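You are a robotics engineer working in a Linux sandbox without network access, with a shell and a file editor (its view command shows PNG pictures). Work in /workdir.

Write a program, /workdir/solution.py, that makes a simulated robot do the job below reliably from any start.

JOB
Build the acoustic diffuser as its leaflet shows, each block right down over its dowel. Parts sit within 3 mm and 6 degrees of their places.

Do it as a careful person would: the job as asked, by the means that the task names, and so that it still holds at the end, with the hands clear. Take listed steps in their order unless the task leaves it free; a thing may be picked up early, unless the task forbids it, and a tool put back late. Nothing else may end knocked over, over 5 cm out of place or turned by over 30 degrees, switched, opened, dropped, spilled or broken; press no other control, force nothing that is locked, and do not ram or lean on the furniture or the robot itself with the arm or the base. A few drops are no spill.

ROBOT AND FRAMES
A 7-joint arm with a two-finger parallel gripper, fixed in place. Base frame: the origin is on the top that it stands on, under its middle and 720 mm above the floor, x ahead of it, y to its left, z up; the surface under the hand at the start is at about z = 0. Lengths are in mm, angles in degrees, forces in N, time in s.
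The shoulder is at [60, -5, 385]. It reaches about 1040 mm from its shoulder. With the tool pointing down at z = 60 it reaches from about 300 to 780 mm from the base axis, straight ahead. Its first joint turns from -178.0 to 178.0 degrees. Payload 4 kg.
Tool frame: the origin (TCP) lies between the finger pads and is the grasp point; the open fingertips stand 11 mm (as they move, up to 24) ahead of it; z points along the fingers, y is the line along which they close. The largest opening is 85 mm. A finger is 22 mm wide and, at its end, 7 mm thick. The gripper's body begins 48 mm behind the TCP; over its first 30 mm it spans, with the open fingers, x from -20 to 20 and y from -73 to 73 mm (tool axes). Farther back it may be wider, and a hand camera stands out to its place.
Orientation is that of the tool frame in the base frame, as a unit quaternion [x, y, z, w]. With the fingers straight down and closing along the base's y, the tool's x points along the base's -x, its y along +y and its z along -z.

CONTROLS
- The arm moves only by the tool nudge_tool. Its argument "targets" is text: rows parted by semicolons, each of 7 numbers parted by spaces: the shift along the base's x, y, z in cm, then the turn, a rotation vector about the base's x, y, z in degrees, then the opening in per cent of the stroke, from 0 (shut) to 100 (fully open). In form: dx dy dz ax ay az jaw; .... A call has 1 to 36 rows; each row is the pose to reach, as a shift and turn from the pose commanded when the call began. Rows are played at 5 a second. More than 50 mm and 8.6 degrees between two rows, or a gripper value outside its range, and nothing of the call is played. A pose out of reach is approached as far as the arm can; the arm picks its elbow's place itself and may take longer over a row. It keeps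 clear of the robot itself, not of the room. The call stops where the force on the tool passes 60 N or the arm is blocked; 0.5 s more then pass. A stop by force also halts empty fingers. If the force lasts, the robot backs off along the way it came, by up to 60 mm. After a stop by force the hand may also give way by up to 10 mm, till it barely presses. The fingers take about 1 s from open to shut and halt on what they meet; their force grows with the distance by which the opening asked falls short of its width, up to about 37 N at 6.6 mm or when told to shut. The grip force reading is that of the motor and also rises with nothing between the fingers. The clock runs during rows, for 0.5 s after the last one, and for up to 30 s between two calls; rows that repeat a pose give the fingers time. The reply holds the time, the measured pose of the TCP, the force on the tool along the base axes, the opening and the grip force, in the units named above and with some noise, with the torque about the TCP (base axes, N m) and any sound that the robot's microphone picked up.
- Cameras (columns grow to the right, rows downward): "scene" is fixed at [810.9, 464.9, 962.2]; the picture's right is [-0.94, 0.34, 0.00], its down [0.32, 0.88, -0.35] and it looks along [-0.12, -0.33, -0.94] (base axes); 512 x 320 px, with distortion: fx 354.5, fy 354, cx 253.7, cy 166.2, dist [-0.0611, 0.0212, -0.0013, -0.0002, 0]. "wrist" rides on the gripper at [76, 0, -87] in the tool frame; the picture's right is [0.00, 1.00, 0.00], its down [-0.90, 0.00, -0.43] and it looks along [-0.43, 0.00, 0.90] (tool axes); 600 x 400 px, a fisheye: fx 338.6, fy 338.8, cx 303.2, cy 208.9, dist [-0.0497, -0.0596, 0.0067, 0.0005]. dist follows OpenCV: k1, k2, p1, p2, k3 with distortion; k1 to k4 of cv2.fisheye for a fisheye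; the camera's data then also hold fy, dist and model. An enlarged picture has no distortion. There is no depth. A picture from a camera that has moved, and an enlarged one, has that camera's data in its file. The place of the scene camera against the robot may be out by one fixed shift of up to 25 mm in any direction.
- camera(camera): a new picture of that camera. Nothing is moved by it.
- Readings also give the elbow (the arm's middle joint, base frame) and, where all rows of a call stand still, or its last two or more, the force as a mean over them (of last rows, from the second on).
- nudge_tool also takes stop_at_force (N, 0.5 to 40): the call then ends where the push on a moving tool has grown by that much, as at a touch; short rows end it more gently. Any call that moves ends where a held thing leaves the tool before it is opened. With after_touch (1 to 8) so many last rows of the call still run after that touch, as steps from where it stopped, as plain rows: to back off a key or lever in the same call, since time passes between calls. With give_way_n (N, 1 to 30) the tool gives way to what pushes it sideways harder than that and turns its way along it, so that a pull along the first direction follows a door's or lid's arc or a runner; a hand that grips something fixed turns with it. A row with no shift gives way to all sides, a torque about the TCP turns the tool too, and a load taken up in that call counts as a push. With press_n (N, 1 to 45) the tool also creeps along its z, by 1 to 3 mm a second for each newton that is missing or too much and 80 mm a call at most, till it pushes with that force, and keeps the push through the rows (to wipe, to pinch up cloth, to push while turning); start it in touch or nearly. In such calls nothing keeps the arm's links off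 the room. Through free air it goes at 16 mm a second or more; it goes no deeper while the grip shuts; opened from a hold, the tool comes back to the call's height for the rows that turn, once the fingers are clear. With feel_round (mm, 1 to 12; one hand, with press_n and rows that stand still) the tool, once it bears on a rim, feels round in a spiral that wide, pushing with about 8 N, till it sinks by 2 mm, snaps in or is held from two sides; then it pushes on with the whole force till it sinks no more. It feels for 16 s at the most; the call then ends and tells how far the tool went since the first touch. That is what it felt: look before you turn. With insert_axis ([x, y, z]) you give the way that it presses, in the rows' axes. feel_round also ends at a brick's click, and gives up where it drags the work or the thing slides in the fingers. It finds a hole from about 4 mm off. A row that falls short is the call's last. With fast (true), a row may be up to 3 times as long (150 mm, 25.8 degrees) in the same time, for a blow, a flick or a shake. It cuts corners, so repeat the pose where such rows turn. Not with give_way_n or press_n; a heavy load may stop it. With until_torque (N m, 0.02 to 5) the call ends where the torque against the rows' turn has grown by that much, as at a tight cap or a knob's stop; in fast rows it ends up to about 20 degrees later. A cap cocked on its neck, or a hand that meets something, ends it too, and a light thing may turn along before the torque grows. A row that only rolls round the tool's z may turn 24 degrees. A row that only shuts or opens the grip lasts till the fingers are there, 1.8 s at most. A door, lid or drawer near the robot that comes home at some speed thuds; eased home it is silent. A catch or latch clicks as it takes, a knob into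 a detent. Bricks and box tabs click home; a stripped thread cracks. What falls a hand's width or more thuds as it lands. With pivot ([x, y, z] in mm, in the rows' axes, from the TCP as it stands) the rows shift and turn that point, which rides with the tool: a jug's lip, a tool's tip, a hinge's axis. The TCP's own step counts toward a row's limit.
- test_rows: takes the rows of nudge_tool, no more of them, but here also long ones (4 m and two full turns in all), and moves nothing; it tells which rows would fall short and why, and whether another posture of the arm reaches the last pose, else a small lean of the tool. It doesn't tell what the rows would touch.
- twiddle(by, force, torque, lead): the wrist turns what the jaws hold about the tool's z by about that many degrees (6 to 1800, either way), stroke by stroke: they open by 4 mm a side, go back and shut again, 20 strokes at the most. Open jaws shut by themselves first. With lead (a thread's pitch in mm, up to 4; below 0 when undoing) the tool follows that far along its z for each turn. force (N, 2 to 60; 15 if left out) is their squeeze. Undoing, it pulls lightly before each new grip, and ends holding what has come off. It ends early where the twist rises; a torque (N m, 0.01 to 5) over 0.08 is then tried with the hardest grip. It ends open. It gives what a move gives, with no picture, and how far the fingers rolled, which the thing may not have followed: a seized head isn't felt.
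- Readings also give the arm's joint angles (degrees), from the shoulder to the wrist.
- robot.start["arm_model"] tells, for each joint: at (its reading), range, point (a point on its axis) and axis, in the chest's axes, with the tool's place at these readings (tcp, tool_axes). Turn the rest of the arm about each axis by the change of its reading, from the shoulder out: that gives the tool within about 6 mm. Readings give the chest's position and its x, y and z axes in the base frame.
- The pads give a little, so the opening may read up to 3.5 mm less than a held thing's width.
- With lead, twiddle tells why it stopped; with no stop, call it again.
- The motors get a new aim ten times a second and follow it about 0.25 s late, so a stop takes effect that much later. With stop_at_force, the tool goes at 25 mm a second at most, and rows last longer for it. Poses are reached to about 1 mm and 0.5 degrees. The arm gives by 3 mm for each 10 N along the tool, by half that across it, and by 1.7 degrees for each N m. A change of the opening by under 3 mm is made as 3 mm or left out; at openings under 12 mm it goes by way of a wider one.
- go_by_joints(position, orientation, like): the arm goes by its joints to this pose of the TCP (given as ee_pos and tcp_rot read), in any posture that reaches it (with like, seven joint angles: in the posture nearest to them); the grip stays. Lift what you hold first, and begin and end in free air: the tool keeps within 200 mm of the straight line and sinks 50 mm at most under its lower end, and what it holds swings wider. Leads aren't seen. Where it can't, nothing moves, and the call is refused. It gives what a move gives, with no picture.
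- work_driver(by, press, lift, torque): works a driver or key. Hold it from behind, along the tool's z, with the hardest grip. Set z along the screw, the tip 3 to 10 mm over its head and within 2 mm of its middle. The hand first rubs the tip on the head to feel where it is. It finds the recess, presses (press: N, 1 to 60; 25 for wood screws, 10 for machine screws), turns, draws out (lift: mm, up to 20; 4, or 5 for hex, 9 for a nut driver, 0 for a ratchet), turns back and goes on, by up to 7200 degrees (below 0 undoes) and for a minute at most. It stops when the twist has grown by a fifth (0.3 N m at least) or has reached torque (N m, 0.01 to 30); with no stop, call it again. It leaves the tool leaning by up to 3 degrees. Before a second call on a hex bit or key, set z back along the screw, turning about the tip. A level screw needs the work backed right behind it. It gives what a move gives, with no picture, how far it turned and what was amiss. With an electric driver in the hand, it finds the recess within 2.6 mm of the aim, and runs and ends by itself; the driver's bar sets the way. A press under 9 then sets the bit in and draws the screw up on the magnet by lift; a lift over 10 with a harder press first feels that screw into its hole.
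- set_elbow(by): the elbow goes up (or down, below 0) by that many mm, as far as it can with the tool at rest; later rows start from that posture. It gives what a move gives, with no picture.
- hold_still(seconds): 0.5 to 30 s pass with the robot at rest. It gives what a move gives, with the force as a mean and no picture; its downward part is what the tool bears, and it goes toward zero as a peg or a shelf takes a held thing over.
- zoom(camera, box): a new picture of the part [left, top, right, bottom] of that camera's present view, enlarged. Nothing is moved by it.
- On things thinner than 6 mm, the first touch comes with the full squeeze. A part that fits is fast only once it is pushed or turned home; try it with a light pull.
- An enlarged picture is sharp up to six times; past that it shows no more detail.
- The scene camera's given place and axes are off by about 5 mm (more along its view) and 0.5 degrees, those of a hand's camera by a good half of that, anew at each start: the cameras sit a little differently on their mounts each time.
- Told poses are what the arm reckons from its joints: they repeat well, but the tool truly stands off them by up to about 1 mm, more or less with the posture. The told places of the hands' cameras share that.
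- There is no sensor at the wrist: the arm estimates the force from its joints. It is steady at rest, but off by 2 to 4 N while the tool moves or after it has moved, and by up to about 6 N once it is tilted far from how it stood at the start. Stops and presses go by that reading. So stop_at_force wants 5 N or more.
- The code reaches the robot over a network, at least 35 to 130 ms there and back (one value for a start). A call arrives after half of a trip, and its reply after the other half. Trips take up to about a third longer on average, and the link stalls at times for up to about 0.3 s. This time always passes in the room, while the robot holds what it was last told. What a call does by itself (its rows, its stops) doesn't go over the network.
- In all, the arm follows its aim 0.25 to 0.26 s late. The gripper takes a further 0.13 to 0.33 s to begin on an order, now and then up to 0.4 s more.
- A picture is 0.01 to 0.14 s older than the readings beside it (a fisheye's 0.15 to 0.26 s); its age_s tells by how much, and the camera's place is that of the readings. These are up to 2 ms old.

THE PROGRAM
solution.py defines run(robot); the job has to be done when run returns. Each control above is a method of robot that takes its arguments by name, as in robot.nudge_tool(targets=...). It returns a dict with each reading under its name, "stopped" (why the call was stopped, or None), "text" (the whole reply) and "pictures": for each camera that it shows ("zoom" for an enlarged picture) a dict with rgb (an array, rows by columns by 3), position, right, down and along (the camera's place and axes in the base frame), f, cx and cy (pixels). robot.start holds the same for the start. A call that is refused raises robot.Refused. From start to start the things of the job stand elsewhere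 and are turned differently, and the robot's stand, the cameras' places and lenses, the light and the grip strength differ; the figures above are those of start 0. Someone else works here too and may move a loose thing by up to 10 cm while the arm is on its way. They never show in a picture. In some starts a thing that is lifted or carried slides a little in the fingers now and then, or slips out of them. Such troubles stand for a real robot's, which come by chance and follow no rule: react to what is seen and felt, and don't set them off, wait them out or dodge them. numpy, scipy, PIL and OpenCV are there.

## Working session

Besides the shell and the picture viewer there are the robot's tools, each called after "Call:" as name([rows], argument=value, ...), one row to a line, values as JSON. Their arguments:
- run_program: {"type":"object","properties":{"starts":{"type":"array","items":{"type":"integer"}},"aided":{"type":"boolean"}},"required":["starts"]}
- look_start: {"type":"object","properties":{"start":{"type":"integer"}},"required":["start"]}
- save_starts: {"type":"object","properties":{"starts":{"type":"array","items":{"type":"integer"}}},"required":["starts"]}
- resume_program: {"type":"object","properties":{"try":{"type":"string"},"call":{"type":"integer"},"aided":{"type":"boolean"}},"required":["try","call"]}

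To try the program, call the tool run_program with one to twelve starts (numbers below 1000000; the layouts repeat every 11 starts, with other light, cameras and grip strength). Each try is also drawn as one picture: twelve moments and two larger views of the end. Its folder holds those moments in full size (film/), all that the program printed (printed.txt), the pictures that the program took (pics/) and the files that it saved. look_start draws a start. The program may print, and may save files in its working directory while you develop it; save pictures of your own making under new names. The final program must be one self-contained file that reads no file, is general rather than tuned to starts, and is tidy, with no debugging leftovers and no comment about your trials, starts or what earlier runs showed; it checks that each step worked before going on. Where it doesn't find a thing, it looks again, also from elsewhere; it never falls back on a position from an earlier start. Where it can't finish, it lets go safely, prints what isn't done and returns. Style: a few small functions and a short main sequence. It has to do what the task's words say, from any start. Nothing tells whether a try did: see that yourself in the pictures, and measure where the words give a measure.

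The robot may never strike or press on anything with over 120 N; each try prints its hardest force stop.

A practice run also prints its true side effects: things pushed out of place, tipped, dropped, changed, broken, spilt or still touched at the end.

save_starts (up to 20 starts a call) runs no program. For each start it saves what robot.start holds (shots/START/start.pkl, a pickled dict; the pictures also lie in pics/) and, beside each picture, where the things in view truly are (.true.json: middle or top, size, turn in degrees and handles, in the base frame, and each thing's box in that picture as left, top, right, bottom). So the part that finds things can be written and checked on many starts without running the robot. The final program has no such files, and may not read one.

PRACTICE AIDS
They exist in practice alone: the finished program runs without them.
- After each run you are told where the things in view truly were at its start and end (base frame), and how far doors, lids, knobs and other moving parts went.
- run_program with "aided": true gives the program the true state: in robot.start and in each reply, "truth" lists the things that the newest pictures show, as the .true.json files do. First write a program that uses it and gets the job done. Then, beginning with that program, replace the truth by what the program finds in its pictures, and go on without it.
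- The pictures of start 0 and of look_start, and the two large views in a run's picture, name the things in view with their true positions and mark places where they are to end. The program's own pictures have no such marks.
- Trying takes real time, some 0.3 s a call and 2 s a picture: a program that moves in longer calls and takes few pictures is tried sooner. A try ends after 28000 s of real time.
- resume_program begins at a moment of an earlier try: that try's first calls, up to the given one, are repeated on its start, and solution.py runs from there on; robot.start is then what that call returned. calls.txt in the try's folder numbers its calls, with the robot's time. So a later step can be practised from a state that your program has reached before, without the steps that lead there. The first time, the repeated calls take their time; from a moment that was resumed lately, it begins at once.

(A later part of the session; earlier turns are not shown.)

Call:
run_program(starts=[0,1,2,3,4,5,7,8], aided=true)

```text
start 0: the program crashed; ended at 0 s after 0 calls; force stops 0; side effects: none; picture: runs/002_start0/film.png
truly, at the start (base frame, mm): diffuser board middle [737.0, 255.0, 17.0], turned 134.0 degrees; short diffuser block middle [821.0, 116.0, 15.0], turned 118.0 degrees; short diffuser block middle [535.0, 276.0, 15.0], turned -139.0 degrees; short diffuser block middle [846.0, 48.0, 15.0], turned 115.0 degrees; low diffuser block middle [637.0, 366.0, 28.0], turned 48.0 degrees; low diffuser block middle [704.0, 109.0, 28.0], turned 151.0 degrees; low diffuser block middle [468.0, 324.0, 28.0], turned 148.0 degrees; medium diffuser block middle [491.0, 190.0, 40.0], turned -54.0 degrees; medium diffuser block middle [782.0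, -31.0, 40.0], turned -92.0 degrees; medium diffuser block middle [373.0, 168.0, 40.0], turned 22.0 degrees; tall diffuser block middle [615.0, 52.0, 53.0], turned 159.0 degrees; tall diffuser block middle [355.0, 248.0, 53.0], turned -175.0 degrees; tall diffuser block middle [704.0, -57.0, 53.0], turned 148.0 degrees; diffuser leaflet middle [495.0, -79.0, 133.0], turned 128.0 degrees; white jumper plug middle [445.0, 403.0, 7.0], turned 135.0 degrees; white jumper lead middle [351.0, 334.0, 3.0]
truly, at the end (base frame, mm): diffuser board middle [737.0, 255.0, 17.0], turned 134.0 degrees; short diffuser block middle [821.0, 116.0, 15.0], turned 118.0 degrees; short diffuser block middle [535.0, 276.0, 15.0], turned -139.0 degrees; short diffuser block middle [846.0, 48.0, 15.0], turned 115.0 degrees; low diffuser block middle [637.0, 366.0, 28.0], turned 48.0 degrees; low diffuser block middle [704.0, 109.0, 28.0], turned 151.0 degrees; low diffuser block middle [468.0, 324.0, 28.0], turned 148.0 degrees; medium diffuser block middle [491.0, 190.0, 40.0], turned -54.0 degrees; medium diffuser block middle [782.0, -31.0, 40.0], turned -92.0 degrees; medium diffuser block middle [373.0, 168.0, 40.0], turned 22.0 degrees; tall diffuser block middle [615.0, 52.0, 53.0], turned 159.0 degrees; tall diffuser block middle [355.0, 248.0, 53.0], turned -175.0 degrees; tall diffuser block middle [704.0, -57.0, 53.0], turned 148.0 degrees; diffuser leaflet middle [495.0, -79.0, 133.0], turned 128.0 degrees; white jumper plug middle [445.0, 403.0, 7.0], turned 135.0 degrees; white jumper lead middle [351.0, 334.0, 3.0]
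, 116.0, 15.0], 'size': [38.0, 38.0, 30.0], 'yaw': 118.0, 'tilt': 0, 'foot_top_z': [0.0, 30.0]}, {'name': 'short diffuser block', 'centre': [535.0, 276.0, 15.0], 'size': [38.0, 38.0, 30.0], 'yaw': -139.0, 'tilt': 0, 'foot_top_z': [0.0, 30.0]}, {'name': 'short diffuser block', 'centre': [846.0, 48.0, 15.0], 'size': [38.0, 38.0, 30.0], 'yaw': 115.0, 'tilt': 0, 'foot_top_z': [0.0, 30.0]}, {'name': 'low diffuser block', 'centre': [637.0, 366.0, 28.0], 'size': [38.0, 38.0, 55.0], 'yaw': 48.0, 'tilt': 0, 'foot_top_z': [0.0, 55.0]}, {'name': 'low diffuser block', 'centre': [704.0, 109.0, 28.0], 'size': [38.0, 38.0, 55.0], 'yaw': 151.0, 'tilt': 0, 'foot_top_z': [0.0, 55.0]}, {'name': 'low diffuser block', 'centre': [468.0, 324.0, 28.0], 'size': [38.0, 38.0, 55.0], 'yaw': 148.0, 'tilt': 0, 'foot_top_z': [0.0, 55.0]}, {'name': 'medium diffuser block', 'centre': [491.0, 190.0, 40.0], 'size': [38.0, 38.0, 80.0], 'yaw': -54.0, 'tilt': 0, 'foot_top_z': [0.0, 80.0]}, {'name': 'medium diffuser block', 'centre': [782.0, -31.0, 40.0], 'size': [38.0, 38.0, 80.0], 'yaw': -92.0, 'tilt': 0, 'foot_top_z': [0.0, 80.0]}, {'name': 'medium diffuser block', 'centre': [373.0, 168.0, 40.0], 'size': [38.0, 38.0, 80.0], 'yaw': 22.0, 'tilt': 0, 'foot_top_z': [0.0, 80.0]}, {'name': 'tall diffuser block', 'centre': [615.0, 52.0, 53.0], 'size': [38.0, 38.0, 105.0], 'yaw': 159.0, 'tilt': 0, 'foot_top_z': [0.0, 105.0]}, {'name': 'tall diffuser block', 'centre': [355.0, 248.0, 53.0], 'size': [38.0, 38.0, 105.0], 'yaw': -175.0, 'tilt': 0, 'foot_top_z': [0.0, 105.0]}, {'name': 'tall diffuser block', 'centre': [704.0, -57.0, 53.0], 'size': [38.0, 38.0, 105.0], 'yaw': 148.0, 'tilt': 0, 'foot_top_z': [0.0, 105.0]}, {'name': 'diffuser leaflet', 'centre': [495.0, -79.0, 133.0], 'size': [420.0, 193.0, 265.0], 'yaw':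 128.0, 'tilt': 0, 'foot_top_z': [0.0, 265.0]}, {'name': 'white jumper plug', 'centre': [445.0, 403.0, 7.0], 'size': [13.0, 13.0, 71.0], 'yaw': 135.0, 'tilt': 90, 'foot_top_z': [0.0, 13.0]}, {'name': 'white jumper lead', 'centre': [351.0, 334.0, 3.0], 'corners': [[296.0, 298.0, 2.0], [315.0, 280.0, 2.0], [420.0, 378.0, 7.0], [395.0, 403.0, 7.0]], 'top_z': 7.0}]
Traceback (most recent call last):
  File "solution.py", line 13, in run
    b=t["box"]
      ~^^^^^^^
KeyError: 'box'

start 1: the program crashed; ended at 0 s after 0 calls; force stops 0; side effects: none; picture: runs/002_start1/film.png
truly, at the start (base frame, mm): diffuser board middle [649.0, 157.0, 17.0], turned 46.0 degrees; short diffuser block middle [804.0, 203.0, 15.0], turned -31.0 degrees; short diffuser block middle [686.0, 318.0, 15.0], turned 164.0 degrees; short diffuser block middle [856.0, 74.0, 15.0], turned 173.0 degrees; low diffuser block middle [528.0, 228.0, 28.0], turned 175.0 degrees; low diffuser block middle [750.0, 38.0, 28.0], turned -47.0 degrees; low diffuser block middle [457.0, 318.0, 28.0], turned 99.0 degrees; medium diffuser block middle [508.0, 89.0, 40.0], turned 127.0 degrees; medium diffuser block middle [793.0, -60.0, 40.0], turned -95.0 degrees; medium diffuser block middle [397.0, 272.0, 40.0], turned 11.0 degrees; tall diffuser block middle [685.0, -21.0, 53.0], turned 168.0 degrees; tall diffuser block middle [343.0, 104.0, 53.0], turned -87.0 degrees; tall diffuser block middle [712.0, -127.0, 53.0], turned 120.0 degrees; diffuser leaflet middle [485.0, -122.0, 133.0], turned 136.0 degrees
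truly, at the end (base frame, mm): diffuser board middle [649.0, 157.0, 17.0], turned 46.0 degrees; short diffuser block middle [804.0, 203.0, 15.0], turned -31.0 degrees; short diffuser block middle [686.0, 318.0, 15.0], turned 164.0 degrees; short diffuser block middle [856.0, 74.0, 15.0], turned 173.0 degrees; low diffuser block middle [528.0, 228.0, 28.0], turned 175.0 degrees; low diffuser block middle [750.0, 38.0, 28.0], turned -47.0 degrees; low diffuser block middle [457.0, 318.0, 28.0], turned 99.0 degrees; medium diffuser block middle [508.0, 89.0, 40.0], turned 127.0 degrees; medium diffuser block middle [793.0, -60.0, 40.0], turned -95.0 degrees; medium diffuser block middle [397.0, 272.0, 40.0], turned 11.0 degrees; tall diffuser block middle [685.0, -21.0, 53.0], turned 168.0 degrees; tall diffuser block middle [343.0, 104.0, 53.0], turned -87.0 degrees; tall diffuser block middle [712.0, -127.0, 53.0], turned 120.0 degrees; diffuser leaflet middle [485.0, -122.0, 133.0], turned 136.0 degrees
[{'name': 'diffuser board', 'centre': [649.0, 157.0, 17.0], 'size': [185.0, 162.0, 34.0], 'yaw': 46.0, 'tilt': 0, 'foot_top_z': [0.0, 34.0]}, {'name': 'short diffuser block', 'centre': [804.0, 203.0, 15.0], 'size': [38.0, 38.0, 30.0], 'yaw': -31.0, 'tilt': 0, 'foot_top_z': [0.0, 30.0]}, {'name': 'short diffuser block', 'centre': [686.0, 318.0, 15.0], 'size': [38.0, 38.0, 30.0], 'yaw': 164.0, 'tilt': 0, 'foot_top_z': [0.0, 30.0]}, {'name': 'short diffuser block', 'centre': [856.0, 74.0, 15.0], 'size': [38.0, 38.0, 30.0], 'yaw': 173.0, 'tilt': 0, 'foot_top_z': [0.0, 30.0]}, {'name': 'low diffuser block', 'centre': [528.0, 228.0, 28.0], 'size': [38.0, 38.0, 55.0], 'yaw': 175.0, 'tilt': 0, 'foot_top_z': [0.0, 55.0]}, {'name': 'low diffuser block', 'centre': [750.0, 38.0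, 28.0], 'size': [38.0, 38.0, 55.0], 'yaw': -47.0, 'tilt': 0, 'foot_top_z': [0.0, 55.0]}, {'name': 'low diffuser block', 'centre': [457.0, 318.0, 28.0], 'size': [38.0, 38.0, 55.0], 'yaw': 99.0, 'tilt': 0, 'foot_top_z': [0.0, 55.0]}, {'name': 'medium diffuser block', 'centre': [508.0, 89.0, 40.0], 'size': [38.0, 38.0, 80.0], 'yaw': 127.0, 'tilt': 0, 'foot_top_z': [0.0, 80.0]}, {'name': 'medium diffuser block', 'centre': [793.0, -60.0, 40.0], 'size': [38.0, 38.0, 80.0], 'yaw': -95.0, 'tilt': 0, 'foot_top_z': [0.0, 80.0]}, {'name': 'medium diffuser block', 'centre': [397.0, 272.0, 40.0], 'size': [38.0, 38.0, 80.0], 'yaw': 11.0, 'tilt': 0, 'foot_top_z': [0.0, 80.0]}, {'name': 'tall diffuser block', 'centre': [685.0, -21.0, 53.0], 'size': [38.0, 38.0, 105.0], 'yaw': 168.0, 'tilt': 0, 'foot_top_z': [0.0, 105.0]}, {'name': 'tall diffuser block', 'centre': [343.0, 104.0, 53.0], 'size': [38.0, 38.0, 105.0], 'yaw': -87.0, 'tilt': 0, 'foot_top_z': [0.0, 105.0]}, {'name': 'tall diffuser block', 'centre': [712.0, -127.0, 53.0], 'size': [38.0, 38.0, 105.0], 'yaw': 120.0, 'tilt': 0, 'foot_top_z': [0.0, 105.0]}, {'name': 'diffuser leaflet', 'centre': [485.0, -122.0, 133.0], 'size': [420.0, 193.0, 265.0], 'yaw': 136.0, 'tilt': 0, 'foot_top_z': [0.0, 265.0]}]
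Traceback (most recent call last):
  File "solution.py", line 13, in run
    b=t["box"]
      ~^^^^^^^
KeyError: 'box'

start 2: the program crashed; ended at 0 s after 0 calls; force stops 0; side effects: none; picture: runs/002_start2/film.png
truly, at the start (base frame, mm): diffuser board middle [734.0, 226.0, 17.0], turned 49.0 degrees; short diffuser block middle [686.0, 25.0, 15.0], turned -34.0 degrees; short diffuser block middle [645.0, 353.0, 15.0], turned -18.0 degrees; short diffuser block middle [877.0, -5.0, 15.0], turned 146.0 degrees; low diffuser block middle [593.0, 443.0, 28.0], turned -91.0 degrees; low diffuser block middle [723.0, -30.0, 28.0], turned 126.0 degrees; low diffuser block middle [501.0, 363.0, 28.0], turned -134.0 degrees; medium diffuser block middle [552.0, 286.0, 40.0], turned 101.0 degrees; medium diffuser block middle [809.0, -36.0, 40.0], turned 132.0 degrees; medium diffuser block middle [464.0, 217.0, 40.0], turned 178.0 degrees; tall diffuser block middle [621.0, 77.0, 53.0], turned 128.0 degrees; tall diffuser block middle [369.0, 263.0, 53.0], turned -53.0 degrees; tall diffuser block middle [768.0, -113.0, 53.0], turned -126.0 degrees; white jumper lead middle [351.0, 334.0, 3.0]; diffuser leaflet middle [477.0, -63.0, 133.0], turned 130.0 degrees; white jumper plug middle [445.0, 403.0, 7.0], turned 135.0 degrees
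truly, at the end (base frame, mm): diffuser board middle [734.0, 226.0, 17.0], turned 49.0 degrees; short diffuser block middle [686.0, 25.0, 15.0], turned -34.0 degrees; short diffuser block middle [645.0, 353.0, 15.0], turned -18.0 degrees; short diffuser block middle [877.0, -5.0, 15.0], turned 146.0 degrees; low diffuser block middle [593.0, 443.0, 28.0], turned -91.0 degrees; low diffuser block middle [723.0, -30.0, 28.0], turned 126.0 degrees; low diffuser block middle [501.0, 363.0, 28.0], turned -134.0 degrees; medium diffuser block middle [552.0, 286.0, 40.0], turned 101.0 degrees; medium diffuser block middle [809.0, -36.0, 40.0], turned 132.0 degrees; medium diffuser block middle [464.0, 217.0, 40.0], turned 178.0 degrees; tall diffuser block middle [621.0, 77.0, 53.0], turned 128.0 degrees; tall diffuser block middle [369.0, 263.0, 53.0], turned -53.0 degrees; tall diffuser block middle [768.0, -113.0, 53.0], turned -126.0 degrees; white jumper lead middle [351.0, 334.0, 3.0]; diffuser leaflet middle [477.0, -63.0, 133.0], turned 130.0 degrees; white jumper plug middle [445.0, 403.0, 7.0], turned 135.0 degrees
25.0, 15.0], 'size': [38.0, 38.0, 30.0], 'yaw': -34.0, 'tilt': 0, 'foot_top_z': [0.0, 30.0]}, {'name': 'short diffuser block', 'centre': [645.0, 353.0, 15.0], 'size': [38.0, 38.0, 30.0], 'yaw': -18.0, 'tilt': 0, 'foot_top_z': [0.0, 30.0]}, {'name': 'short diffuser block', 'centre': [877.0, -5.0, 15.0], 'size': [38.0, 38.0, 30.0], 'yaw': 146.0, 'tilt': 0, 'foot_top_z': [0.0, 30.0]}, {'name': 'low diffuser block', 'centre': [593.0, 443.0, 28.0], 'size': [38.0, 38.0, 55.0], 'yaw': -91.0, 'tilt': 0, 'foot_top_z': [0.0, 55.0]}, {'name': 'low diffuser block', 'centre': [723.0, -30.0, 28.0], 'size': [38.0, 38.0, 55.0], 'yaw': 126.0, 'tilt': 0, 'foot_top_z': [0.0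, 55.0]}, {'name': 'low diffuser block', 'centre': [501.0, 363.0, 28.0], 'size': [38.0, 38.0, 55.0], 'yaw': -134.0, 'tilt': 0, 'foot_top_z': [0.0, 55.0]}, {'name': 'medium diffuser block', 'centre': [552.0, 286.0, 40.0], 'size': [38.0, 38.0, 80.0], 'yaw': 101.0, 'tilt': 0, 'foot_top_z': [0.0, 80.0]}, {'name': 'medium diffuser block', 'centre': [809.0, -36.0, 40.0], 'size': [38.0, 38.0, 80.0], 'yaw': 132.0, 'tilt': 0, 'foot_top_z': [0.0, 80.0]}, {'name': 'medium diffuser block', 'centre': [464.0, 217.0, 40.0], 'size': [38.0, 38.0, 80.0], 'yaw': 178.0, 'tilt': 0, 'foot_top_z': [0.0, 80.0]}, {'name': 'tall diffuser block', 'centre': [621.0, 77.0, 53.0], 'size': [38.0, 38.0, 105.0], 'yaw': 128.0, 'tilt': 0, 'foot_top_z': [0.0, 105.0]}, {'name': 'tall diffuser block', 'centre': [369.0, 263.0, 53.0], 'size': [38.0, 38.0, 105.0], 'yaw': -53.0, 'tilt': 0, 'foot_top_z': [0.0, 105.0]}, {'name': 'tall diffuser block', 'centre': [768.0, -113.0, 53.0], 'size': [38.0, 38.0, 105.0], 'yaw': -126.0, 'tilt': 0, 'foot_top_z': [0.0, 105.0]}, {'name': 'white jumper lead', 'centre': [351.0, 334.0, 3.0], 'corners': [[296.0, 298.0, 2.0], [315.0, 280.0, 2.0], [420.0, 378.0, 7.0], [395.0, 403.0, 7.0]], 'top_z': 7.0}, {'name': 'diffuser leaflet', 'centre': [477.0, -63.0, 133.0], 'size': [420.0, 193.0, 265.0], 'yaw': 130.0, 'tilt': 0, 'foot_top_z': [0.0, 265.0]}, {'name': 'white jumper plug', 'centre': [445.0, 403.0, 7.0], 'size': [13.0, 13.0, 71.0], 'yaw': 135.0, 'tilt': 90, 'foot_top_z': [0.0, 13.0]}]
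Traceback (most recent call last):
  File "solution.py", line 13, in run
    b=t["box"]
      ~^^^^^^^
KeyError: 'box'

start 3: the program crashed; ended at 0 s after 0 calls; force stops 0; side effects: none; picture: runs/002_start3/film.png
truly, at the start (base frame, mm): diffuser board middle [637.0, 147.0, 17.0], turned 134.0 degrees; short diffuser block middle [764.0, 202.0, 15.0], turned 156.0 degrees; short diffuser block middle [733.0, 293.0, 15.0], turned -34.0 degrees; short diffuser block middle [841.0, 121.0, 15.0], turned 163.0 degrees; low diffuser block middle [747.0, 429.0, 28.0], turned 126.0 degrees; low diffuser block middle [734.0, 30.0, 28.0], turned 89.0 degrees; low diffuser block middle [455.0, 204.0, 28.0], turned 158.0 degrees; medium diffuser block middle [542.0, 284.0, 40.0], turned 137.0 degrees; medium diffuser block middle [786.0, -25.0, 40.0], turned 142.0 degrees; medium diffuser block middle [506.0, 239.0, 40.0], turned 138.0 degrees; tall diffuser block middle [673.0, -18.0, 53.0], turned 166.0 degrees; tall diffuser block middle [389.0, 275.0, 53.0], turned 116.0 degrees; tall diffuser block middle [725.0, -87.0, 53.0], turned 124.0 degrees; diffuser leaflet middle [466.0, -40.0, 133.0], turned 137.0 degrees
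truly, at the end (base frame, mm): diffuser board middle [637.0, 147.0, 17.0], turned 134.0 degrees; short diffuser block middle [764.0, 202.0, 15.0], turned 156.0 degrees; short diffuser block middle [733.0, 293.0, 15.0], turned -34.0 degrees; short diffuser block middle [841.0, 121.0, 15.0], turned 163.0 degrees; low diffuser block middle [747.0, 429.0, 28.0], turned 126.0 degrees; low diffuser block middle [734.0, 30.0, 28.0], turned 89.0 degrees; low diffuser block middle [455.0, 204.0, 28.0], turned 158.0 degrees; medium diffuser block middle [542.0, 284.0, 40.0], turned 137.0 degrees; medium diffuser block middle [786.0, -25.0, 40.0], turned 142.0 degrees; medium diffuser block middle [506.0, 239.0, 40.0], turned 138.0 degrees; tall diffuser block middle [673.0, -18.0, 53.0], turned 166.0 degrees; tall diffuser block middle [389.0, 275.0, 53.0], turned 116.0 degrees; tall diffuser block middle [725.0, -87.0, 53.0], turned 124.0 degrees; diffuser leaflet middle [466.0, -40.0, 133.0], turned 137.0 degrees
[{'name': 'diffuser board', 'centre': [637.0, 147.0, 17.0], 'size': [185.0, 162.0, 34.0], 'yaw': 134.0, 'tilt': 0, 'foot_top_z': [0.0, 34.0]}, {'name': 'short diffuser block', 'centre': [764.0, 202.0, 15.0], 'size': [38.0, 38.0, 30.0], 'yaw': 156.0, 'tilt': 0, 'foot_top_z': [0.0, 30.0]}, {'name': 'short diffuser block', 'centre': [733.0, 293.0, 15.0], 'size': [38.0, 38.0, 30.0], 'yaw': -34.0, 'tilt': 0, 'foot_top_z': [0.0, 30.0]}, {'name': 'short diffuser block', 'centre': [841.0, 121.0, 15.0], 'size': [38.0, 38.0, 30.0], 'yaw': 163.0, 'tilt': 0, 'foot_top_z': [0.0, 30.0]}, {'name': 'low diffuser block', 'centre': [747.0, 429.0, 28.0], 'size': [38.0, 38.0, 55.0], 'yaw': 126.0, 'tilt': 0, 'foot_top_z': [0.0, 55.0]}, {'name': 'low diffuser block', 'centre': [734.0, 30.0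, 28.0], 'size': [38.0, 38.0, 55.0], 'yaw': 89.0, 'tilt': 0, 'foot_top_z': [0.0, 55.0]}, {'name': 'low diffuser block', 'centre': [455.0, 204.0, 28.0], 'size': [38.0, 38.0, 55.0], 'yaw': 158.0, 'tilt': 0, 'foot_top_z': [0.0, 55.0]}, {'name': 'medium diffuser block', 'centre': [542.0, 284.0, 40.0], 'size': [38.0, 38.0, 80.0], 'yaw': 137.0, 'tilt': 0, 'foot_top_z': [0.0, 80.0]}, {'name': 'medium diffuser block', 'centre': [786.0, -25.0, 40.0], 'size': [38.0, 38.0, 80.0], 'yaw': 142.0, 'tilt': 0, 'foot_top_z': [0.0, 80.0]}, {'name': 'medium diffuser block', 'centre': [506.0, 239.0, 40.0], 'size': [38.0, 38.0, 80.0], 'yaw': 138.0, 'tilt': 0, 'foot_top_z': [0.0, 80.0]}, {'name': 'tall diffuser block', 'centre': [673.0, -18.0, 53.0], 'size': [38.0, 38.0, 105.0], 'yaw': 166.0, 'tilt': 0, 'foot_top_z': [0.0, 105.0]}, {'name': 'tall diffuser block', 'centre': [389.0, 275.0, 53.0], 'size': [38.0, 38.0, 105.0], 'yaw': 116.0, 'tilt': 0, 'foot_top_z': [0.0, 105.0]}, {'name': 'tall diffuser block', 'centre': [725.0, -87.0, 53.0], 'size': [38.0, 38.0, 105.0], 'yaw': 124.0, 'tilt': 0, 'foot_top_z': [0.0, 105.0]}, {'name': 'diffuser leaflet', 'centre': [466.0, -40.0, 133.0], 'size': [420.0, 193.0, 265.0], 'yaw': 137.0, 'tilt': 0, 'foot_top_z': [0.0, 265.0]}]
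Traceback (most recent call last):
  File "solution.py", line 13, in run
    b=t["box"]
      ~^^^^^^^
KeyError: 'box'

start 4: the program crashed; ended at 0 s after 0 calls; force stops 0; side effects: none; picture: runs/002_start4/film.png
truly, at the start (base frame, mm): diffuser board middle [602.0, 112.0, 17.0], turned 57.0 degrees; short diffuser block middle [804.0, 110.0, 15.0], turned 124.0 degrees; short diffuser block middle [694.0, 279.0, 15.0], turned -55.0 degrees; short diffuser block middle [855.0, -5.0, 15.0], turned 117.0 degrees; low diffuser block middle [670.0, 354.0, 28.0], turned 153.0 degrees; low diffuser block middle [746.0, 31.0, 28.0], turned 120.0 degrees; low diffuser block middle [511.0, 373.0, 28.0], turned 155.0 degrees; medium diffuser block middle [554.0, 272.0, 40.0], turned 147.0 degrees; medium diffuser block middle [773.0, -63.0, 40.0], turned -101.0 degrees; medium diffuser block middle [468.0, 175.0, 40.0], turned 148.0 degrees; tall diffuser block middle [648.0, -61.0, 53.0], turned 133.0 degrees; tall diffuser block middle [382.0, 257.0, 53.0], turned -83.0 degrees; tall diffuser block middle [700.0, -33.0, 53.0], turned 136.0 degrees; diffuser leaflet middle [432.0, -70.0, 133.0], turned 135.0 degrees
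truly, at the end (base frame, mm): diffuser board middle [602.0, 112.0, 17.0], turned 57.0 degrees; short diffuser block middle [804.0, 110.0, 15.0], turned 124.0 degrees; short diffuser block middle [694.0, 279.0, 15.0], turned -55.0 degrees; short diffuser block middle [855.0, -5.0, 15.0], turned 117.0 degrees; low diffuser block middle [670.0, 354.0, 28.0], turned 153.0 degrees; low diffuser block middle [746.0, 31.0, 28.0], turned 120.0 degrees; low diffuser block middle [511.0, 373.0, 28.0], turned 155.0 degrees; medium diffuser block middle [554.0, 272.0, 40.0], turned 147.0 degrees; medium diffuser block middle [773.0, -63.0, 40.0], turned -101.0 degrees; medium diffuser block middle [468.0, 175.0, 40.0], turned 148.0 degrees; tall diffuser block middle [648.0, -61.0, 53.0], turned 133.0 degrees; tall diffuser block middle [382.0, 257.0, 53.0], turned -83.0 degrees; tall diffuser block middle [700.0, -33.0, 53.0], turned 136.0 degrees; diffuser leaflet middle [432.0, -70.0, 133.0], turned 135.0 degrees
[{'name': 'diffuser board', 'centre': [602.0, 112.0, 17.0], 'size': [185.0, 162.0, 34.0], 'yaw': 57.0, 'tilt': 0, 'foot_top_z': [0.0, 34.0]}, {'name': 'short diffuser block', 'centre': [804.0, 110.0, 15.0], 'size': [38.0, 38.0, 30.0], 'yaw': 124.0, 'tilt': 0, 'foot_top_z': [0.0, 30.0]}, {'name': 'short diffuser block', 'centre': [694.0, 279.0, 15.0], 'size': [38.0, 38.0, 30.0], 'yaw': -55.0, 'tilt': 0, 'foot_top_z': [0.0, 30.0]}, {'name': 'short diffuser block', 'centre': [855.0, -5.0, 15.0], 'size': [38.0, 38.0, 30.0], 'yaw': 117.0, 'tilt': 0, 'foot_top_z': [0.0, 30.0]}, {'name': 'low diffuser block', 'centre': [670.0, 354.0, 28.0], 'size': [38.0, 38.0, 55.0], 'yaw': 153.0, 'tilt': 0, 'foot_top_z': [0.0, 55.0]}, {'name': 'low diffuser block', 'centre': [746.0, 31.0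, 28.0], 'size': [38.0, 38.0, 55.0], 'yaw': 120.0, 'tilt': 0, 'foot_top_z': [0.0, 55.0]}, {'name': 'low diffuser block', 'centre': [511.0, 373.0, 28.0], 'size': [38.0, 38.0, 55.0], 'yaw': 155.0, 'tilt': 0, 'foot_top_z': [0.0, 55.0]}, {'name': 'medium diffuser block', 'centre': [554.0, 272.0, 40.0], 'size': [38.0, 38.0, 80.0], 'yaw': 147.0, 'tilt': 0, 'foot_top_z': [0.0, 80.0]}, {'name': 'medium diffuser block', 'centre': [773.0, -63.0, 40.0], 'size': [38.0, 38.0, 80.0], 'yaw': -101.0, 'tilt': 0, 'foot_top_z': [0.0, 80.0]}, {'name': 'medium diffuser block', 'centre': [468.0, 175.0, 40.0], 'size': [38.0, 38.0, 80.0], 'yaw': 148.0, 'tilt': 0, 'foot_top_z': [0.0, 80.0]}, {'name': 'tall diffuser block', 'centre': [648.0, -61.0, 53.0], 'size': [38.0, 38.0, 105.0], 'yaw': 133.0, 'tilt': 0, 'foot_top_z': [0.0, 105.0]}, {'name': 'tall diffuser block', 'centre': [382.0, 257.0, 53.0], 'size': [38.0, 38.0, 105.0], 'yaw': -83.0, 'tilt': 0, 'foot_top_z': [0.0, 105.0]}, {'name': 'tall diffuser block', 'centre': [700.0, -33.0, 53.0], 'size': [38.0, 38.0, 105.0], 'yaw': 136.0, 'tilt': 0, 'foot_top_z': [0.0, 105.0]}, {'name': 'diffuser leaflet', 'centre': [432.0, -70.0, 133.0], 'size': [420.0, 193.0, 265.0], 'yaw': 135.0, 'tilt': 0, 'foot_top_z': [0.0, 265.0]}]
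Traceback (most recent call last):
  File "solution.py", line 13, in run
    b=t["box"]
      ~^^^^^^^
KeyError: 'box'

start 5: the program crashed; ended at 0 s after 0 calls; force stops 0; side effects: none; picture: runs/002_start5/film.png
truly, at the start (base frame, mm): diffuser board middle [669.0, -359.0, 17.0], turned -89.0 degrees; short diffuser block middle [595.0, -502.0, 15.0], turned 101.0 degrees; short diffuser block middle [631.0, -130.0, 15.0], turned 166.0 degrees; short diffuser block middle [676.0, -518.0, 15.0], turned 92.0 degrees; low diffuser block middle [491.0, -225.0, 28.0], turned 97.0 degrees; low diffuser block middle [429.0, -426.0, 28.0], turned 110.0 degrees; low diffuser block middle [569.0, -83.0, 28.0], turned 92.0 degrees; medium diffuser block middle [591.0, -211.0, 40.0], turned 114.0 degrees; medium diffuser block middle [553.0, -573.0, 40.0], turned 4.0 degrees; medium diffuser block middle [461.0, -328.0, 40.0], turned 28.0 degrees; tall diffuser block middle [478.0, -497.0, 53.0], turned 102.0 degrees; tall diffuser block middle [466.0, -75.0, 53.0], turned -108.0 degrees; tall diffuser block middle [437.0, -603.0, 53.0], turned 129.0 degrees; diffuser leaflet middle [269.0, -397.0, 133.0], turned 87.0 degrees
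truly, at the end (base frame, mm): diffuser board middle [669.0, -359.0, 17.0], turned -89.0 degrees; short diffuser block middle [595.0, -502.0, 15.0], turned 101.0 degrees; short diffuser block middle [631.0, -130.0, 15.0], turned 166.0 degrees; short diffuser block middle [676.0, -518.0, 15.0], turned 92.0 degrees; low diffuser block middle [491.0, -225.0, 28.0], turned 97.0 degrees; low diffuser block middle [429.0, -426.0, 28.0], turned 110.0 degrees; low diffuser block middle [569.0, -83.0, 28.0], turned 92.0 degrees; medium diffuser block middle [591.0, -211.0, 40.0], turned 114.0 degrees; medium diffuser block middle [553.0, -573.0, 40.0], turned 4.0 degrees; medium diffuser block middle [461.0, -328.0, 40.0], turned 28.0 degrees; tall diffuser block middle [478.0, -497.0, 53.0], turned 102.0 degrees; tall diffuser block middle [466.0, -75.0, 53.0], turned -108.0 degrees; tall diffuser block middle [437.0, -603.0, 53.0], turned 129.0 degrees; diffuser leaflet middle [269.0, -397.0, 133.0], turned 87.0 degrees
[{'name': 'diffuser board', 'centre': [669.0, -359.0, 17.0], 'size': [185.0, 162.0, 34.0], 'yaw': -89.0, 'tilt': 0, 'foot_top_z': [0.0, 34.0]}, {'name': 'short diffuser block', 'centre': [595.0, -502.0, 15.0], 'size': [38.0, 38.0, 30.0], 'yaw': 101.0, 'tilt': 0, 'foot_top_z': [0.0, 30.0]}, {'name': 'short diffuser block', 'centre': [631.0, -130.0, 15.0], 'size': [38.0, 38.0, 30.0], 'yaw': 166.0, 'tilt': 0, 'foot_top_z': [0.0, 30.0]}, {'name': 'short diffuser block', 'centre': [676.0, -518.0, 15.0], 'size': [38.0, 38.0, 30.0], 'yaw': 92.0, 'tilt': 0, 'foot_top_z': [0.0, 30.0]}, {'name': 'low diffuser block', 'centre': [491.0, -225.0, 28.0], 'size': [38.0, 38.0, 55.0], 'yaw': 97.0, 'tilt': 0, 'foot_top_z': [0.0, 55.0]}, {'name': 'low diffuser block', 'centre':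 [429.0, -426.0, 28.0], 'size': [38.0, 38.0, 55.0], 'yaw': 110.0, 'tilt': 0, 'foot_top_z': [0.0, 55.0]}, {'name': 'low diffuser block', 'centre': [569.0, -83.0, 28.0], 'size': [38.0, 38.0, 55.0], 'yaw': 92.0, 'tilt': 0, 'foot_top_z': [0.0, 55.0]}, {'name': 'medium diffuser block', 'centre': [591.0, -211.0, 40.0], 'size': [38.0, 38.0, 80.0], 'yaw': 114.0, 'tilt': 0, 'foot_top_z': [0.0, 80.0]}, {'name': 'medium diffuser block', 'centre': [553.0, -573.0, 40.0], 'size': [38.0, 38.0, 80.0], 'yaw': 4.0, 'tilt': 0, 'foot_top_z': [0.0, 80.0]}, {'name': 'medium diffuser block', 'centre': [461.0, -328.0, 40.0], 'size': [38.0, 38.0, 80.0], 'yaw': 28.0, 'tilt': 0, 'foot_top_z': [0.0, 80.0]}, {'name': 'tall diffuser block', 'centre': [478.0, -497.0, 53.0], 'size': [38.0, 38.0, 105.0], 'yaw': 102.0, 'tilt': 0, 'foot_top_z': [0.0, 105.0]}, {'name': 'tall diffuser block', 'centre': [466.0, -75.0, 53.0], 'size': [38.0, 38.0, 105.0], 'yaw': -108.0, 'tilt': 0, 'foot_top_z': [0.0, 105.0]}, {'name': 'tall diffuser block', 'centre': [437.0, -603.0, 53.0], 'size': [38.0, 38.0, 105.0], 'yaw': 129.0, 'tilt': 0, 'foot_top_z': [0.0, 105.0]}, {'name': 'diffuser leaflet', 'centre': [269.0, -397.0, 133.0], 'size': [420.0, 193.0, 265.0], 'yaw': 87.0, 'tilt': 0, 'foot_top_z': [0.0, 265.0]}]
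Traceback (most recent call last):
  File "solution.py", line 13, in run
    b=t["box"]
      ~^^^^^^^
KeyError: 'box'

start 7: the program crashed; ended at 0 s after 0 calls; force stops 0; side effects: none; picture: runs/002_start7/film.png
truly, at the start (base frame, mm): diffuser board middle [612.0, 119.0, 17.0], turned 151.0 degrees; short diffuser block middle [797.0, 230.0, 15.0], turned 150.0 degrees; short diffuser block middle [596.0, 354.0, 15.0], turned -38.0 degrees; short diffuser block middle [801.0, -24.0, 15.0], turned -10.0 degrees; low diffuser block middle [514.0, 344.0, 28.0], turned -129.0 degrees; low diffuser block middle [759.0, 29.0, 28.0], turned 65.0 degrees; low diffuser block middle [453.0, 310.0, 28.0], turned 128.0 degrees; medium diffuser block middle [677.0, 277.0, 40.0], turned 159.0 degrees; medium diffuser block middle [736.0, -113.0, 40.0], turned 98.0 degrees; medium diffuser block middle [479.0, 212.0, 40.0], turned -70.0 degrees; tall diffuser block middle [649.0, -77.0, 53.0], turned 126.0 degrees; tall diffuser block middle [414.0, 254.0, 53.0], turned -10.0 degrees; tall diffuser block middle [702.0, -15.0, 53.0], turned -175.0 degrees; diffuser leaflet middle [424.0, -54.0, 133.0], turned 135.0 degrees
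truly, at the end (base frame, mm): diffuser board middle [612.0, 119.0, 17.0], turned 151.0 degrees; short diffuser block middle [797.0, 230.0, 15.0], turned 150.0 degrees; short diffuser block middle [596.0, 354.0, 15.0], turned -38.0 degrees; short diffuser block middle [801.0, -24.0, 15.0], turned -10.0 degrees; low diffuser block middle [514.0, 344.0, 28.0], turned -129.0 degrees; low diffuser block middle [759.0, 29.0, 28.0], turned 65.0 degrees; low diffuser block middle [453.0, 310.0, 28.0], turned 128.0 degrees; medium diffuser block middle [677.0, 277.0, 40.0], turned 159.0 degrees; medium diffuser block middle [736.0, -113.0, 40.0], turned 98.0 degrees; medium diffuser block middle [479.0, 212.0, 40.0], turned -70.0 degrees; tall diffuser block middle [649.0, -77.0, 53.0], turned 126.0 degrees; tall diffuser block middle [414.0, 254.0, 53.0], turned -10.0 degrees; tall diffuser block middle [702.0, -15.0, 53.0], turned -175.0 degrees; diffuser leaflet middle [424.0, -54.0, 133.0], turned 135.0 degrees
[{'name': 'diffuser board', 'centre': [612.0, 119.0, 17.0], 'size': [185.0, 162.0, 34.0], 'yaw': 151.0, 'tilt': 0, 'foot_top_z': [0.0, 34.0]}, {'name': 'short diffuser block', 'centre': [797.0, 230.0, 15.0], 'size': [38.0, 38.0, 30.0], 'yaw': 150.0, 'tilt': 0, 'foot_top_z': [0.0, 30.0]}, {'name': 'short diffuser block', 'centre': [596.0, 354.0, 15.0], 'size': [38.0, 38.0, 30.0], 'yaw': -38.0, 'tilt': 0, 'foot_top_z': [0.0, 30.0]}, {'name': 'short diffuser block', 'centre': [801.0, -24.0, 15.0], 'size': [38.0, 38.0, 30.0], 'yaw': -10.0, 'tilt': 0, 'foot_top_z': [0.0, 30.0]}, {'name': 'low diffuser block', 'centre': [514.0, 344.0, 28.0], 'size': [38.0, 38.0, 55.0], 'yaw': -129.0, 'tilt': 0, 'foot_top_z': [0.0, 55.0]}, {'name': 'low diffuser block', 'centre': [759.0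, 29.0, 28.0], 'size': [38.0, 38.0, 55.0], 'yaw': 65.0, 'tilt': 0, 'foot_top_z': [0.0, 55.0]}, {'name': 'low diffuser block', 'centre': [453.0, 310.0, 28.0], 'size': [38.0, 38.0, 55.0], 'yaw': 128.0, 'tilt': 0, 'foot_top_z': [0.0, 55.0]}, {'name': 'medium diffuser block', 'centre': [677.0, 277.0, 40.0], 'size': [38.0, 38.0, 80.0], 'yaw': 159.0, 'tilt': 0, 'foot_top_z': [0.0, 80.0]}, {'name': 'medium diffuser block', 'centre': [736.0, -113.0, 40.0], 'size': [38.0, 38.0, 80.0], 'yaw': 98.0, 'tilt': 0, 'foot_top_z': [0.0, 80.0]}, {'name': 'medium diffuser block', 'centre': [479.0, 212.0, 40.0], 'size': [38.0, 38.0, 80.0], 'yaw': -70.0, 'tilt': 0, 'foot_top_z': [0.0, 80.0]}, {'name': 'tall diffuser block', 'centre': [649.0, -77.0, 53.0], 'size': [38.0, 38.0, 105.0], 'yaw': 126.0, 'tilt': 0, 'foot_top_z': [0.0, 105.0]}, {'name': 'tall diffuser block', 'centre': [414.0, 254.0, 53.0], 'size': [38.0, 38.0, 105.0], 'yaw': -10.0, 'tilt': 0, 'foot_top_z': [0.0, 105.0]}, {'name': 'tall diffuser block', 'centre': [702.0, -15.0, 53.0], 'size': [38.0, 38.0, 105.0], 'yaw': -175.0, 'tilt': 0, 'foot_top_z': [0.0, 105.0]}, {'name': 'diffuser leaflet', 'centre': [424.0, -54.0, 133.0], 'size': [420.0, 193.0, 265.0], 'yaw': 135.0, 'tilt': 0, 'foot_top_z': [0.0, 265.0]}]
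Traceback (most recent call last):
  File "solution.py", line 13, in run
    b=t["box"]
      ~^^^^^^^
KeyError: 'box'

start 8: the program crashed; ended at 0 s after 0 calls; force stops 0; side effects: none; picture: runs/002_start8/film.png
truly, at the start (base frame, mm): diffuser board middle [679.0, 166.0, 17.0], turned 45.0 degrees; short diffuser block middle [847.0, 81.0, 15.0], turned 144.0 degrees; short diffuser block middle [703.0, 334.0, 15.0], turned -167.0 degrees; short diffuser block middle [833.0, -28.0, 15.0], turned 100.0 degrees; low diffuser block middle [605.0, 418.0, 28.0], turned 70.0 degrees; low diffuser block middle [729.0, 19.0, 28.0], turned -121.0 degrees; low diffuser block middle [537.0, 376.0, 28.0], turned 156.0 degrees; medium diffuser block middle [479.0, 112.0, 40.0], turned 158.0 degrees; medium diffuser block middle [749.0, -59.0, 40.0], turned 123.0 degrees; medium diffuser block middle [519.0, 258.0, 40.0], turned 120.0 degrees; tall diffuser block middle [639.0, -43.0, 53.0], turned 155.0 degrees; tall diffuser block middle [366.0, 198.0, 53.0], turned 162.0 degrees; tall diffuser block middle [721.0, -121.0, 53.0], turned 136.0 degrees; diffuser leaflet middle [423.0, -59.0, 133.0], turned 136.0 degrees
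truly, at the end (base frame, mm): diffuser board middle [679.0, 166.0, 17.0], turned 45.0 degrees; short diffuser block middle [847.0, 81.0, 15.0], turned 144.0 degrees; short diffuser block middle [703.0, 334.0, 15.0], turned -167.0 degrees; short diffuser block middle [833.0, -28.0, 15.0], turned 100.0 degrees; low diffuser block middle [605.0, 418.0, 28.0], turned 70.0 degrees; low diffuser block middle [729.0, 19.0, 28.0], turned -121.0 degrees; low diffuser block middle [537.0, 376.0, 28.0], turned 156.0 degrees; medium diffuser block middle [479.0, 112.0, 40.0], turned 158.0 degrees; medium diffuser block middle [749.0, -59.0, 40.0], turned 123.0 degrees; medium diffuser block middle [519.0, 258.0, 40.0], turned 120.0 degrees; tall diffuser block middle [639.0, -43.0, 53.0], turned 155.0 degrees; tall diffuser block middle [366.0, 198.0, 53.0], turned 162.0 degrees; tall diffuser block middle [721.0, -121.0, 53.0], turned 136.0 degrees; diffuser leaflet middle [423.0, -59.0, 133.0], turned 136.0 degrees
[{'name': 'diffuser board', 'centre': [679.0, 166.0, 17.0], 'size': [185.0, 162.0, 34.0], 'yaw': 45.0, 'tilt': 0, 'foot_top_z': [0.0, 34.0]}, {'name': 'short diffuser block', 'centre': [847.0, 81.0, 15.0], 'size': [38.0, 38.0, 30.0], 'yaw': 144.0, 'tilt': 0, 'foot_top_z': [0.0, 30.0]}, {'name': 'short diffuser block', 'centre': [703.0, 334.0, 15.0], 'size': [38.0, 38.0, 30.0], 'yaw': -167.0, 'tilt': 0, 'foot_top_z': [0.0, 30.0]}, {'name': 'short diffuser block', 'centre': [833.0, -28.0, 15.0], 'size': [38.0, 38.0, 30.0], 'yaw': 100.0, 'tilt': 0, 'foot_top_z': [0.0, 30.0]}, {'name': 'low diffuser block', 'centre': [605.0, 418.0, 28.0], 'size': [38.0, 38.0, 55.0], 'yaw': 70.0, 'tilt': 0, 'foot_top_z': [0.0, 55.0]}, {'name': 'low diffuser block', 'centre': [729.0, 19.0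, 28.0], 'size': [38.0, 38.0, 55.0], 'yaw': -121.0, 'tilt': 0, 'foot_top_z': [0.0, 55.0]}, {'name': 'low diffuser block', 'centre': [537.0, 376.0, 28.0], 'size': [38.0, 38.0, 55.0], 'yaw': 156.0, 'tilt': 0, 'foot_top_z': [0.0, 55.0]}, {'name': 'medium diffuser block', 'centre': [479.0, 112.0, 40.0], 'size': [38.0, 38.0, 80.0], 'yaw': 158.0, 'tilt': 0, 'foot_top_z': [0.0, 80.0]}, {'name': 'medium diffuser block', 'centre': [749.0, -59.0, 40.0], 'size': [38.0, 38.0, 80.0], 'yaw': 123.0, 'tilt': 0, 'foot_top_z': [0.0, 80.0]}, {'name': 'medium diffuser block', 'centre': [519.0, 258.0, 40.0], 'size': [38.0, 38.0, 80.0], 'yaw': 120.0, 'tilt': 0, 'foot_top_z': [0.0, 80.0]}, {'name': 'tall diffuser block', 'centre': [639.0, -43.0, 53.0], 'size': [38.0, 38.0, 105.0], 'yaw': 155.0, 'tilt': 0, 'foot_top_z': [0.0, 105.0]}, {'name': 'tall diffuser block', 'centre': [366.0, 198.0, 53.0], 'size': [38.0, 38.0, 105.0], 'yaw': 162.0, 'tilt': 0, 'foot_top_z': [0.0, 105.0]}, {'name': 'tall diffuser block', 'centre': [721.0, -121.0, 53.0], 'size': [38.0, 38.0, 105.0], 'yaw': 136.0, 'tilt': 0, 'foot_top_z': [0.0, 105.0]}, {'name': 'diffuser leaflet', 'centre': [423.0, -59.0, 133.0], 'size': [420.0, 193.0, 265.0], 'yaw': 136.0, 'tilt': 0, 'foot_top_z': [0.0, 265.0]}]
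Traceback (most recent call last):
  File "solution.py", line 13, in run
    b=t["box"]
      ~^^^^^^^
KeyError: 'box'
```

```bash
cd /workdir; cat > solution.py <<'E'
import numpy as np, pickle
from scipy.spatial.transform import Rotation as Rot
def run(robot):
    things = robot.start.get("truth")
    sc = robot.start["pictures"]["scene"]
    def proj(p):
        d=np.array(p)-sc["position"]
        z=d@sc["along"]
        return np.array([sc["cx"]+sc["f"]*(d@sc["right"])/z, sc["cy"]+sc["f"]*(d@sc["down"])/z])
    out=[]
    for t in things:
        if t["name"] in("diffuser board","diffuser leaflet"):
            c=np.array(t["centre"]);s=np.array(t["size"])/2
            R=Rot.from_euler('z',t["yaw"],degrees=True).as_matrix()
            P=np.array([proj(c+R@(s*[a,b,d])) for a in(-1,1) for b in(-1,1) for d in(-1,1)])
            lo=P.min(0);hi=P.max(0)
            b=[int(max(0,lo[0])),int(max(0,lo[1])),int(min(511,hi[0])),int(min(319,hi[1]))]
            r=robot.zoom(camera="scene",box=b)
            print(b,{k:(v if k!="rgb" else v.shape) for k,v in r["pictures"]["zoom"].items() if k in('rgb','f','cx','cy')})
    r=robot.zoom(camera="wrist",box=[200,100,400,300])
    print(r["text"]);print({k:(v if k!="rgb" else v.shape) for k,v in r["pictures"]["zoom"].items()})
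E
```

```text
(no output)
```

Call:
run_program(starts=[2,7], aided=true)

```text
start 2: the program ran to its end; ended at 0 s after 3 calls; force stops 0; side effects: none; picture: runs/003_start2/film.png
truly, at the start (base frame, mm): diffuser board middle [734.0, 226.0, 17.0], turned 49.0 degrees; short diffuser block middle [686.0, 25.0, 15.0], turned -34.0 degrees; short diffuser block middle [645.0, 353.0, 15.0], turned -18.0 degrees; short diffuser block middle [877.0, -5.0, 15.0], turned 146.0 degrees; low diffuser block middle [593.0, 443.0, 28.0], turned -91.0 degrees; low diffuser block middle [723.0, -30.0, 28.0], turned 126.0 degrees; low diffuser block middle [501.0, 363.0, 28.0], turned -134.0 degrees; medium diffuser block middle [552.0, 286.0, 40.0], turned 101.0 degrees; medium diffuser block middle [809.0, -36.0, 40.0], turned 132.0 degrees; medium diffuser block middle [464.0, 217.0, 40.0], turned 178.0 degrees; tall diffuser block middle [621.0, 77.0, 53.0], turned 128.0 degrees; tall diffuser block middle [369.0, 263.0, 53.0], turned -53.0 degrees; tall diffuser block middle [768.0, -113.0, 53.0], turned -126.0 degrees; white jumper lead middle [351.0, 334.0, 3.0]; diffuser leaflet middle [477.0, -63.0, 133.0], turned 130.0 degrees; white jumper plug middle [445.0, 403.0, 7.0], turned 135.0 degrees
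truly, at the end (base frame, mm): diffuser board middle [734.0, 226.0, 17.0], turned 49.0 degrees; short diffuser block middle [686.0, 25.0, 15.0], turned -34.0 degrees; short diffuser block middle [645.0, 353.0, 15.0], turned -18.0 degrees; short diffuser block middle [877.0, -5.0, 15.0], turned 146.0 degrees; low diffuser block middle [593.0, 443.0, 28.0], turned -91.0 degrees; low diffuser block middle [723.0, -30.0, 28.0], turned 126.0 degrees; low diffuser block middle [501.0, 363.0, 28.0], turned -134.0 degrees; medium diffuser block middle [552.0, 286.0, 40.0], turned 101.0 degrees; medium diffuser block middle [809.0, -36.0, 40.0], turned 132.0 degrees; medium diffuser block middle [464.0, 217.0, 40.0], turned 178.0 degrees; tall diffuser block middle [621.0, 77.0, 53.0], turned 128.0 degrees; tall diffuser block middle [369.0, 263.0, 53.0], turned -53.0 degrees; tall diffuser block middle [768.0, -113.0, 53.0], turned -126.0 degrees; white jumper lead middle [351.0, 334.0, 3.0]; diffuser leaflet middle [477.0, -63.0, 133.0], turned 130.0 degrees; white jumper plug middle [445.0, 403.0, 7.0], turned 135.0 degrees
[230, 142, 301, 208] {'f': 1441.5, 'cx': 198.7, 'cy': 117.2, 'rgb': (320, 512, 3)}
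[43, 28, 213, 208] {'f': 513.7, 'cx': 477.5, 'cy': 245.6, 'rgb': (320, 512, 3)}
2.77 times; it has an f, cx and cy of its own
{'position': array([350. , 199.4, 397.6]), 'right': array([ 6.e-04,  1.e+00, -1.e-04]), 'down': array([ 9.020e-01, -6.000e-04,  4.319e-01]), 'along': array([ 4.319e-01, -4.000e-04, -9.020e-01]), 'f': 937.8, 'cx': 310.3, 'cy': 328.3, 'age_s': 0.191, 'rgb': (600, 600, 3)}

start 7: the program ran to its end; ended at 0 s after 3 calls; force stops 0; side effects: none; picture: runs/003_start7/film.png
truly, at the start (base frame, mm): diffuser board middle [612.0, 119.0, 17.0], turned 151.0 degrees; short diffuser block middle [797.0, 230.0, 15.0], turned 150.0 degrees; short diffuser block middle [596.0, 354.0, 15.0], turned -38.0 degrees; short diffuser block middle [801.0, -24.0, 15.0], turned -10.0 degrees; low diffuser block middle [514.0, 344.0, 28.0], turned -129.0 degrees; low diffuser block middle [759.0, 29.0, 28.0], turned 65.0 degrees; low diffuser block middle [453.0, 310.0, 28.0], turned 128.0 degrees; medium diffuser block middle [677.0, 277.0, 40.0], turned 159.0 degrees; medium diffuser block middle [736.0, -113.0, 40.0], turned 98.0 degrees; medium diffuser block middle [479.0, 212.0, 40.0], turned -70.0 degrees; tall diffuser block middle [649.0, -77.0, 53.0], turned 126.0 degrees; tall diffuser block middle [414.0, 254.0, 53.0], turned -10.0 degrees; tall diffuser block middle [702.0, -15.0, 53.0], turned -175.0 degrees; diffuser leaflet middle [424.0, -54.0, 133.0], turned 135.0 degrees
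truly, at the end (base frame, mm): diffuser board middle [612.0, 119.0, 17.0], turned 151.0 degrees; short diffuser block middle [797.0, 230.0, 15.0], turned 150.0 degrees; short diffuser block middle [596.0, 354.0, 15.0], turned -38.0 degrees; short diffuser block middle [801.0, -24.0, 15.0], turned -10.0 degrees; low diffuser block middle [514.0, 344.0, 28.0], turned -129.0 degrees; low diffuser block middle [759.0, 29.0, 28.0], turned 65.0 degrees; low diffuser block middle [453.0, 310.0, 28.0], turned 128.0 degrees; medium diffuser block middle [677.0, 277.0, 40.0], turned 159.0 degrees; medium diffuser block middle [736.0, -113.0, 40.0], turned 98.0 degrees; medium diffuser block middle [479.0, 212.0, 40.0], turned -70.0 degrees; tall diffuser block middle [649.0, -77.0, 53.0], turned 126.0 degrees; tall diffuser block middle [414.0, 254.0, 53.0], turned -10.0 degrees; tall diffuser block middle [702.0, -15.0, 53.0], turned -175.0 degrees; diffuser leaflet middle [424.0, -54.0, 133.0], turned 135.0 degrees
[235, 158, 316, 223] {'f': 2029.5, 'cx': 148.8, 'cy': 40.3, 'rgb': (320, 512, 3)}
[283, 61, 436, 221] {'f': 816.1, 'cx': 44.8, 'cy': 210.2, 'rgb': (320, 512, 3)}
2.77 times; it has an f, cx and cy of its own
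{'position': array([ 342.1, -227.6,  389.7]), 'right': array([ 0.0017,  1.    , -0.002 ]), 'down': array([ 9.021e-01, -6.000e-04,  4.314e-01]), 'along': array([ 0.4314, -0.0026, -0.9021]), 'f': 937.8, 'cx': 310.3, 'cy': 328.3, 'age_s': 0.171, 'rgb': (600, 600, 3)}
```

```bash
cd /workdir; ls -R runs/003_start2; cat runs/003_start2/calls.txt; python3 -c "
import cv2,glob,numpy as np
r=[]
for s in (2,7):
    f=sorted(glob.glob(f'runs/003_start{s}/pics/*zoom*.png'))
    r.append(np.hstack([cv2.resize(cv2.imread(x),None,fx=1.7,fy=1.7,interpolation=cv2.INTER_CUBIC) for x in f[:2]]))
cv2.imwrite('tmp/a.png',np.vstack(r))
"
```

```text
runs/003_start2:
calls.txt
film
film.png
pics
printed.txt
solution.py

runs/003_start2/film:
00_0s.png
01_0s.png
02_0s.png
03_0s.png
04_0s.png
05_0s.png
06_0s.png
07_0s.png
08_0s.png
09_0s.png
10_0s.png
11_0s.png

runs/003_start2/pics:
000_scene.json
000_scene.png
000_wrist.json
000_wrist.png
001_zoom.json
001_zoom.png
002_zoom.json
002_zoom.png
003_zoom.json
003_zoom.png
1 0.1 s zoom
2 0.2 s zoom
3 0.4 s zoom
```

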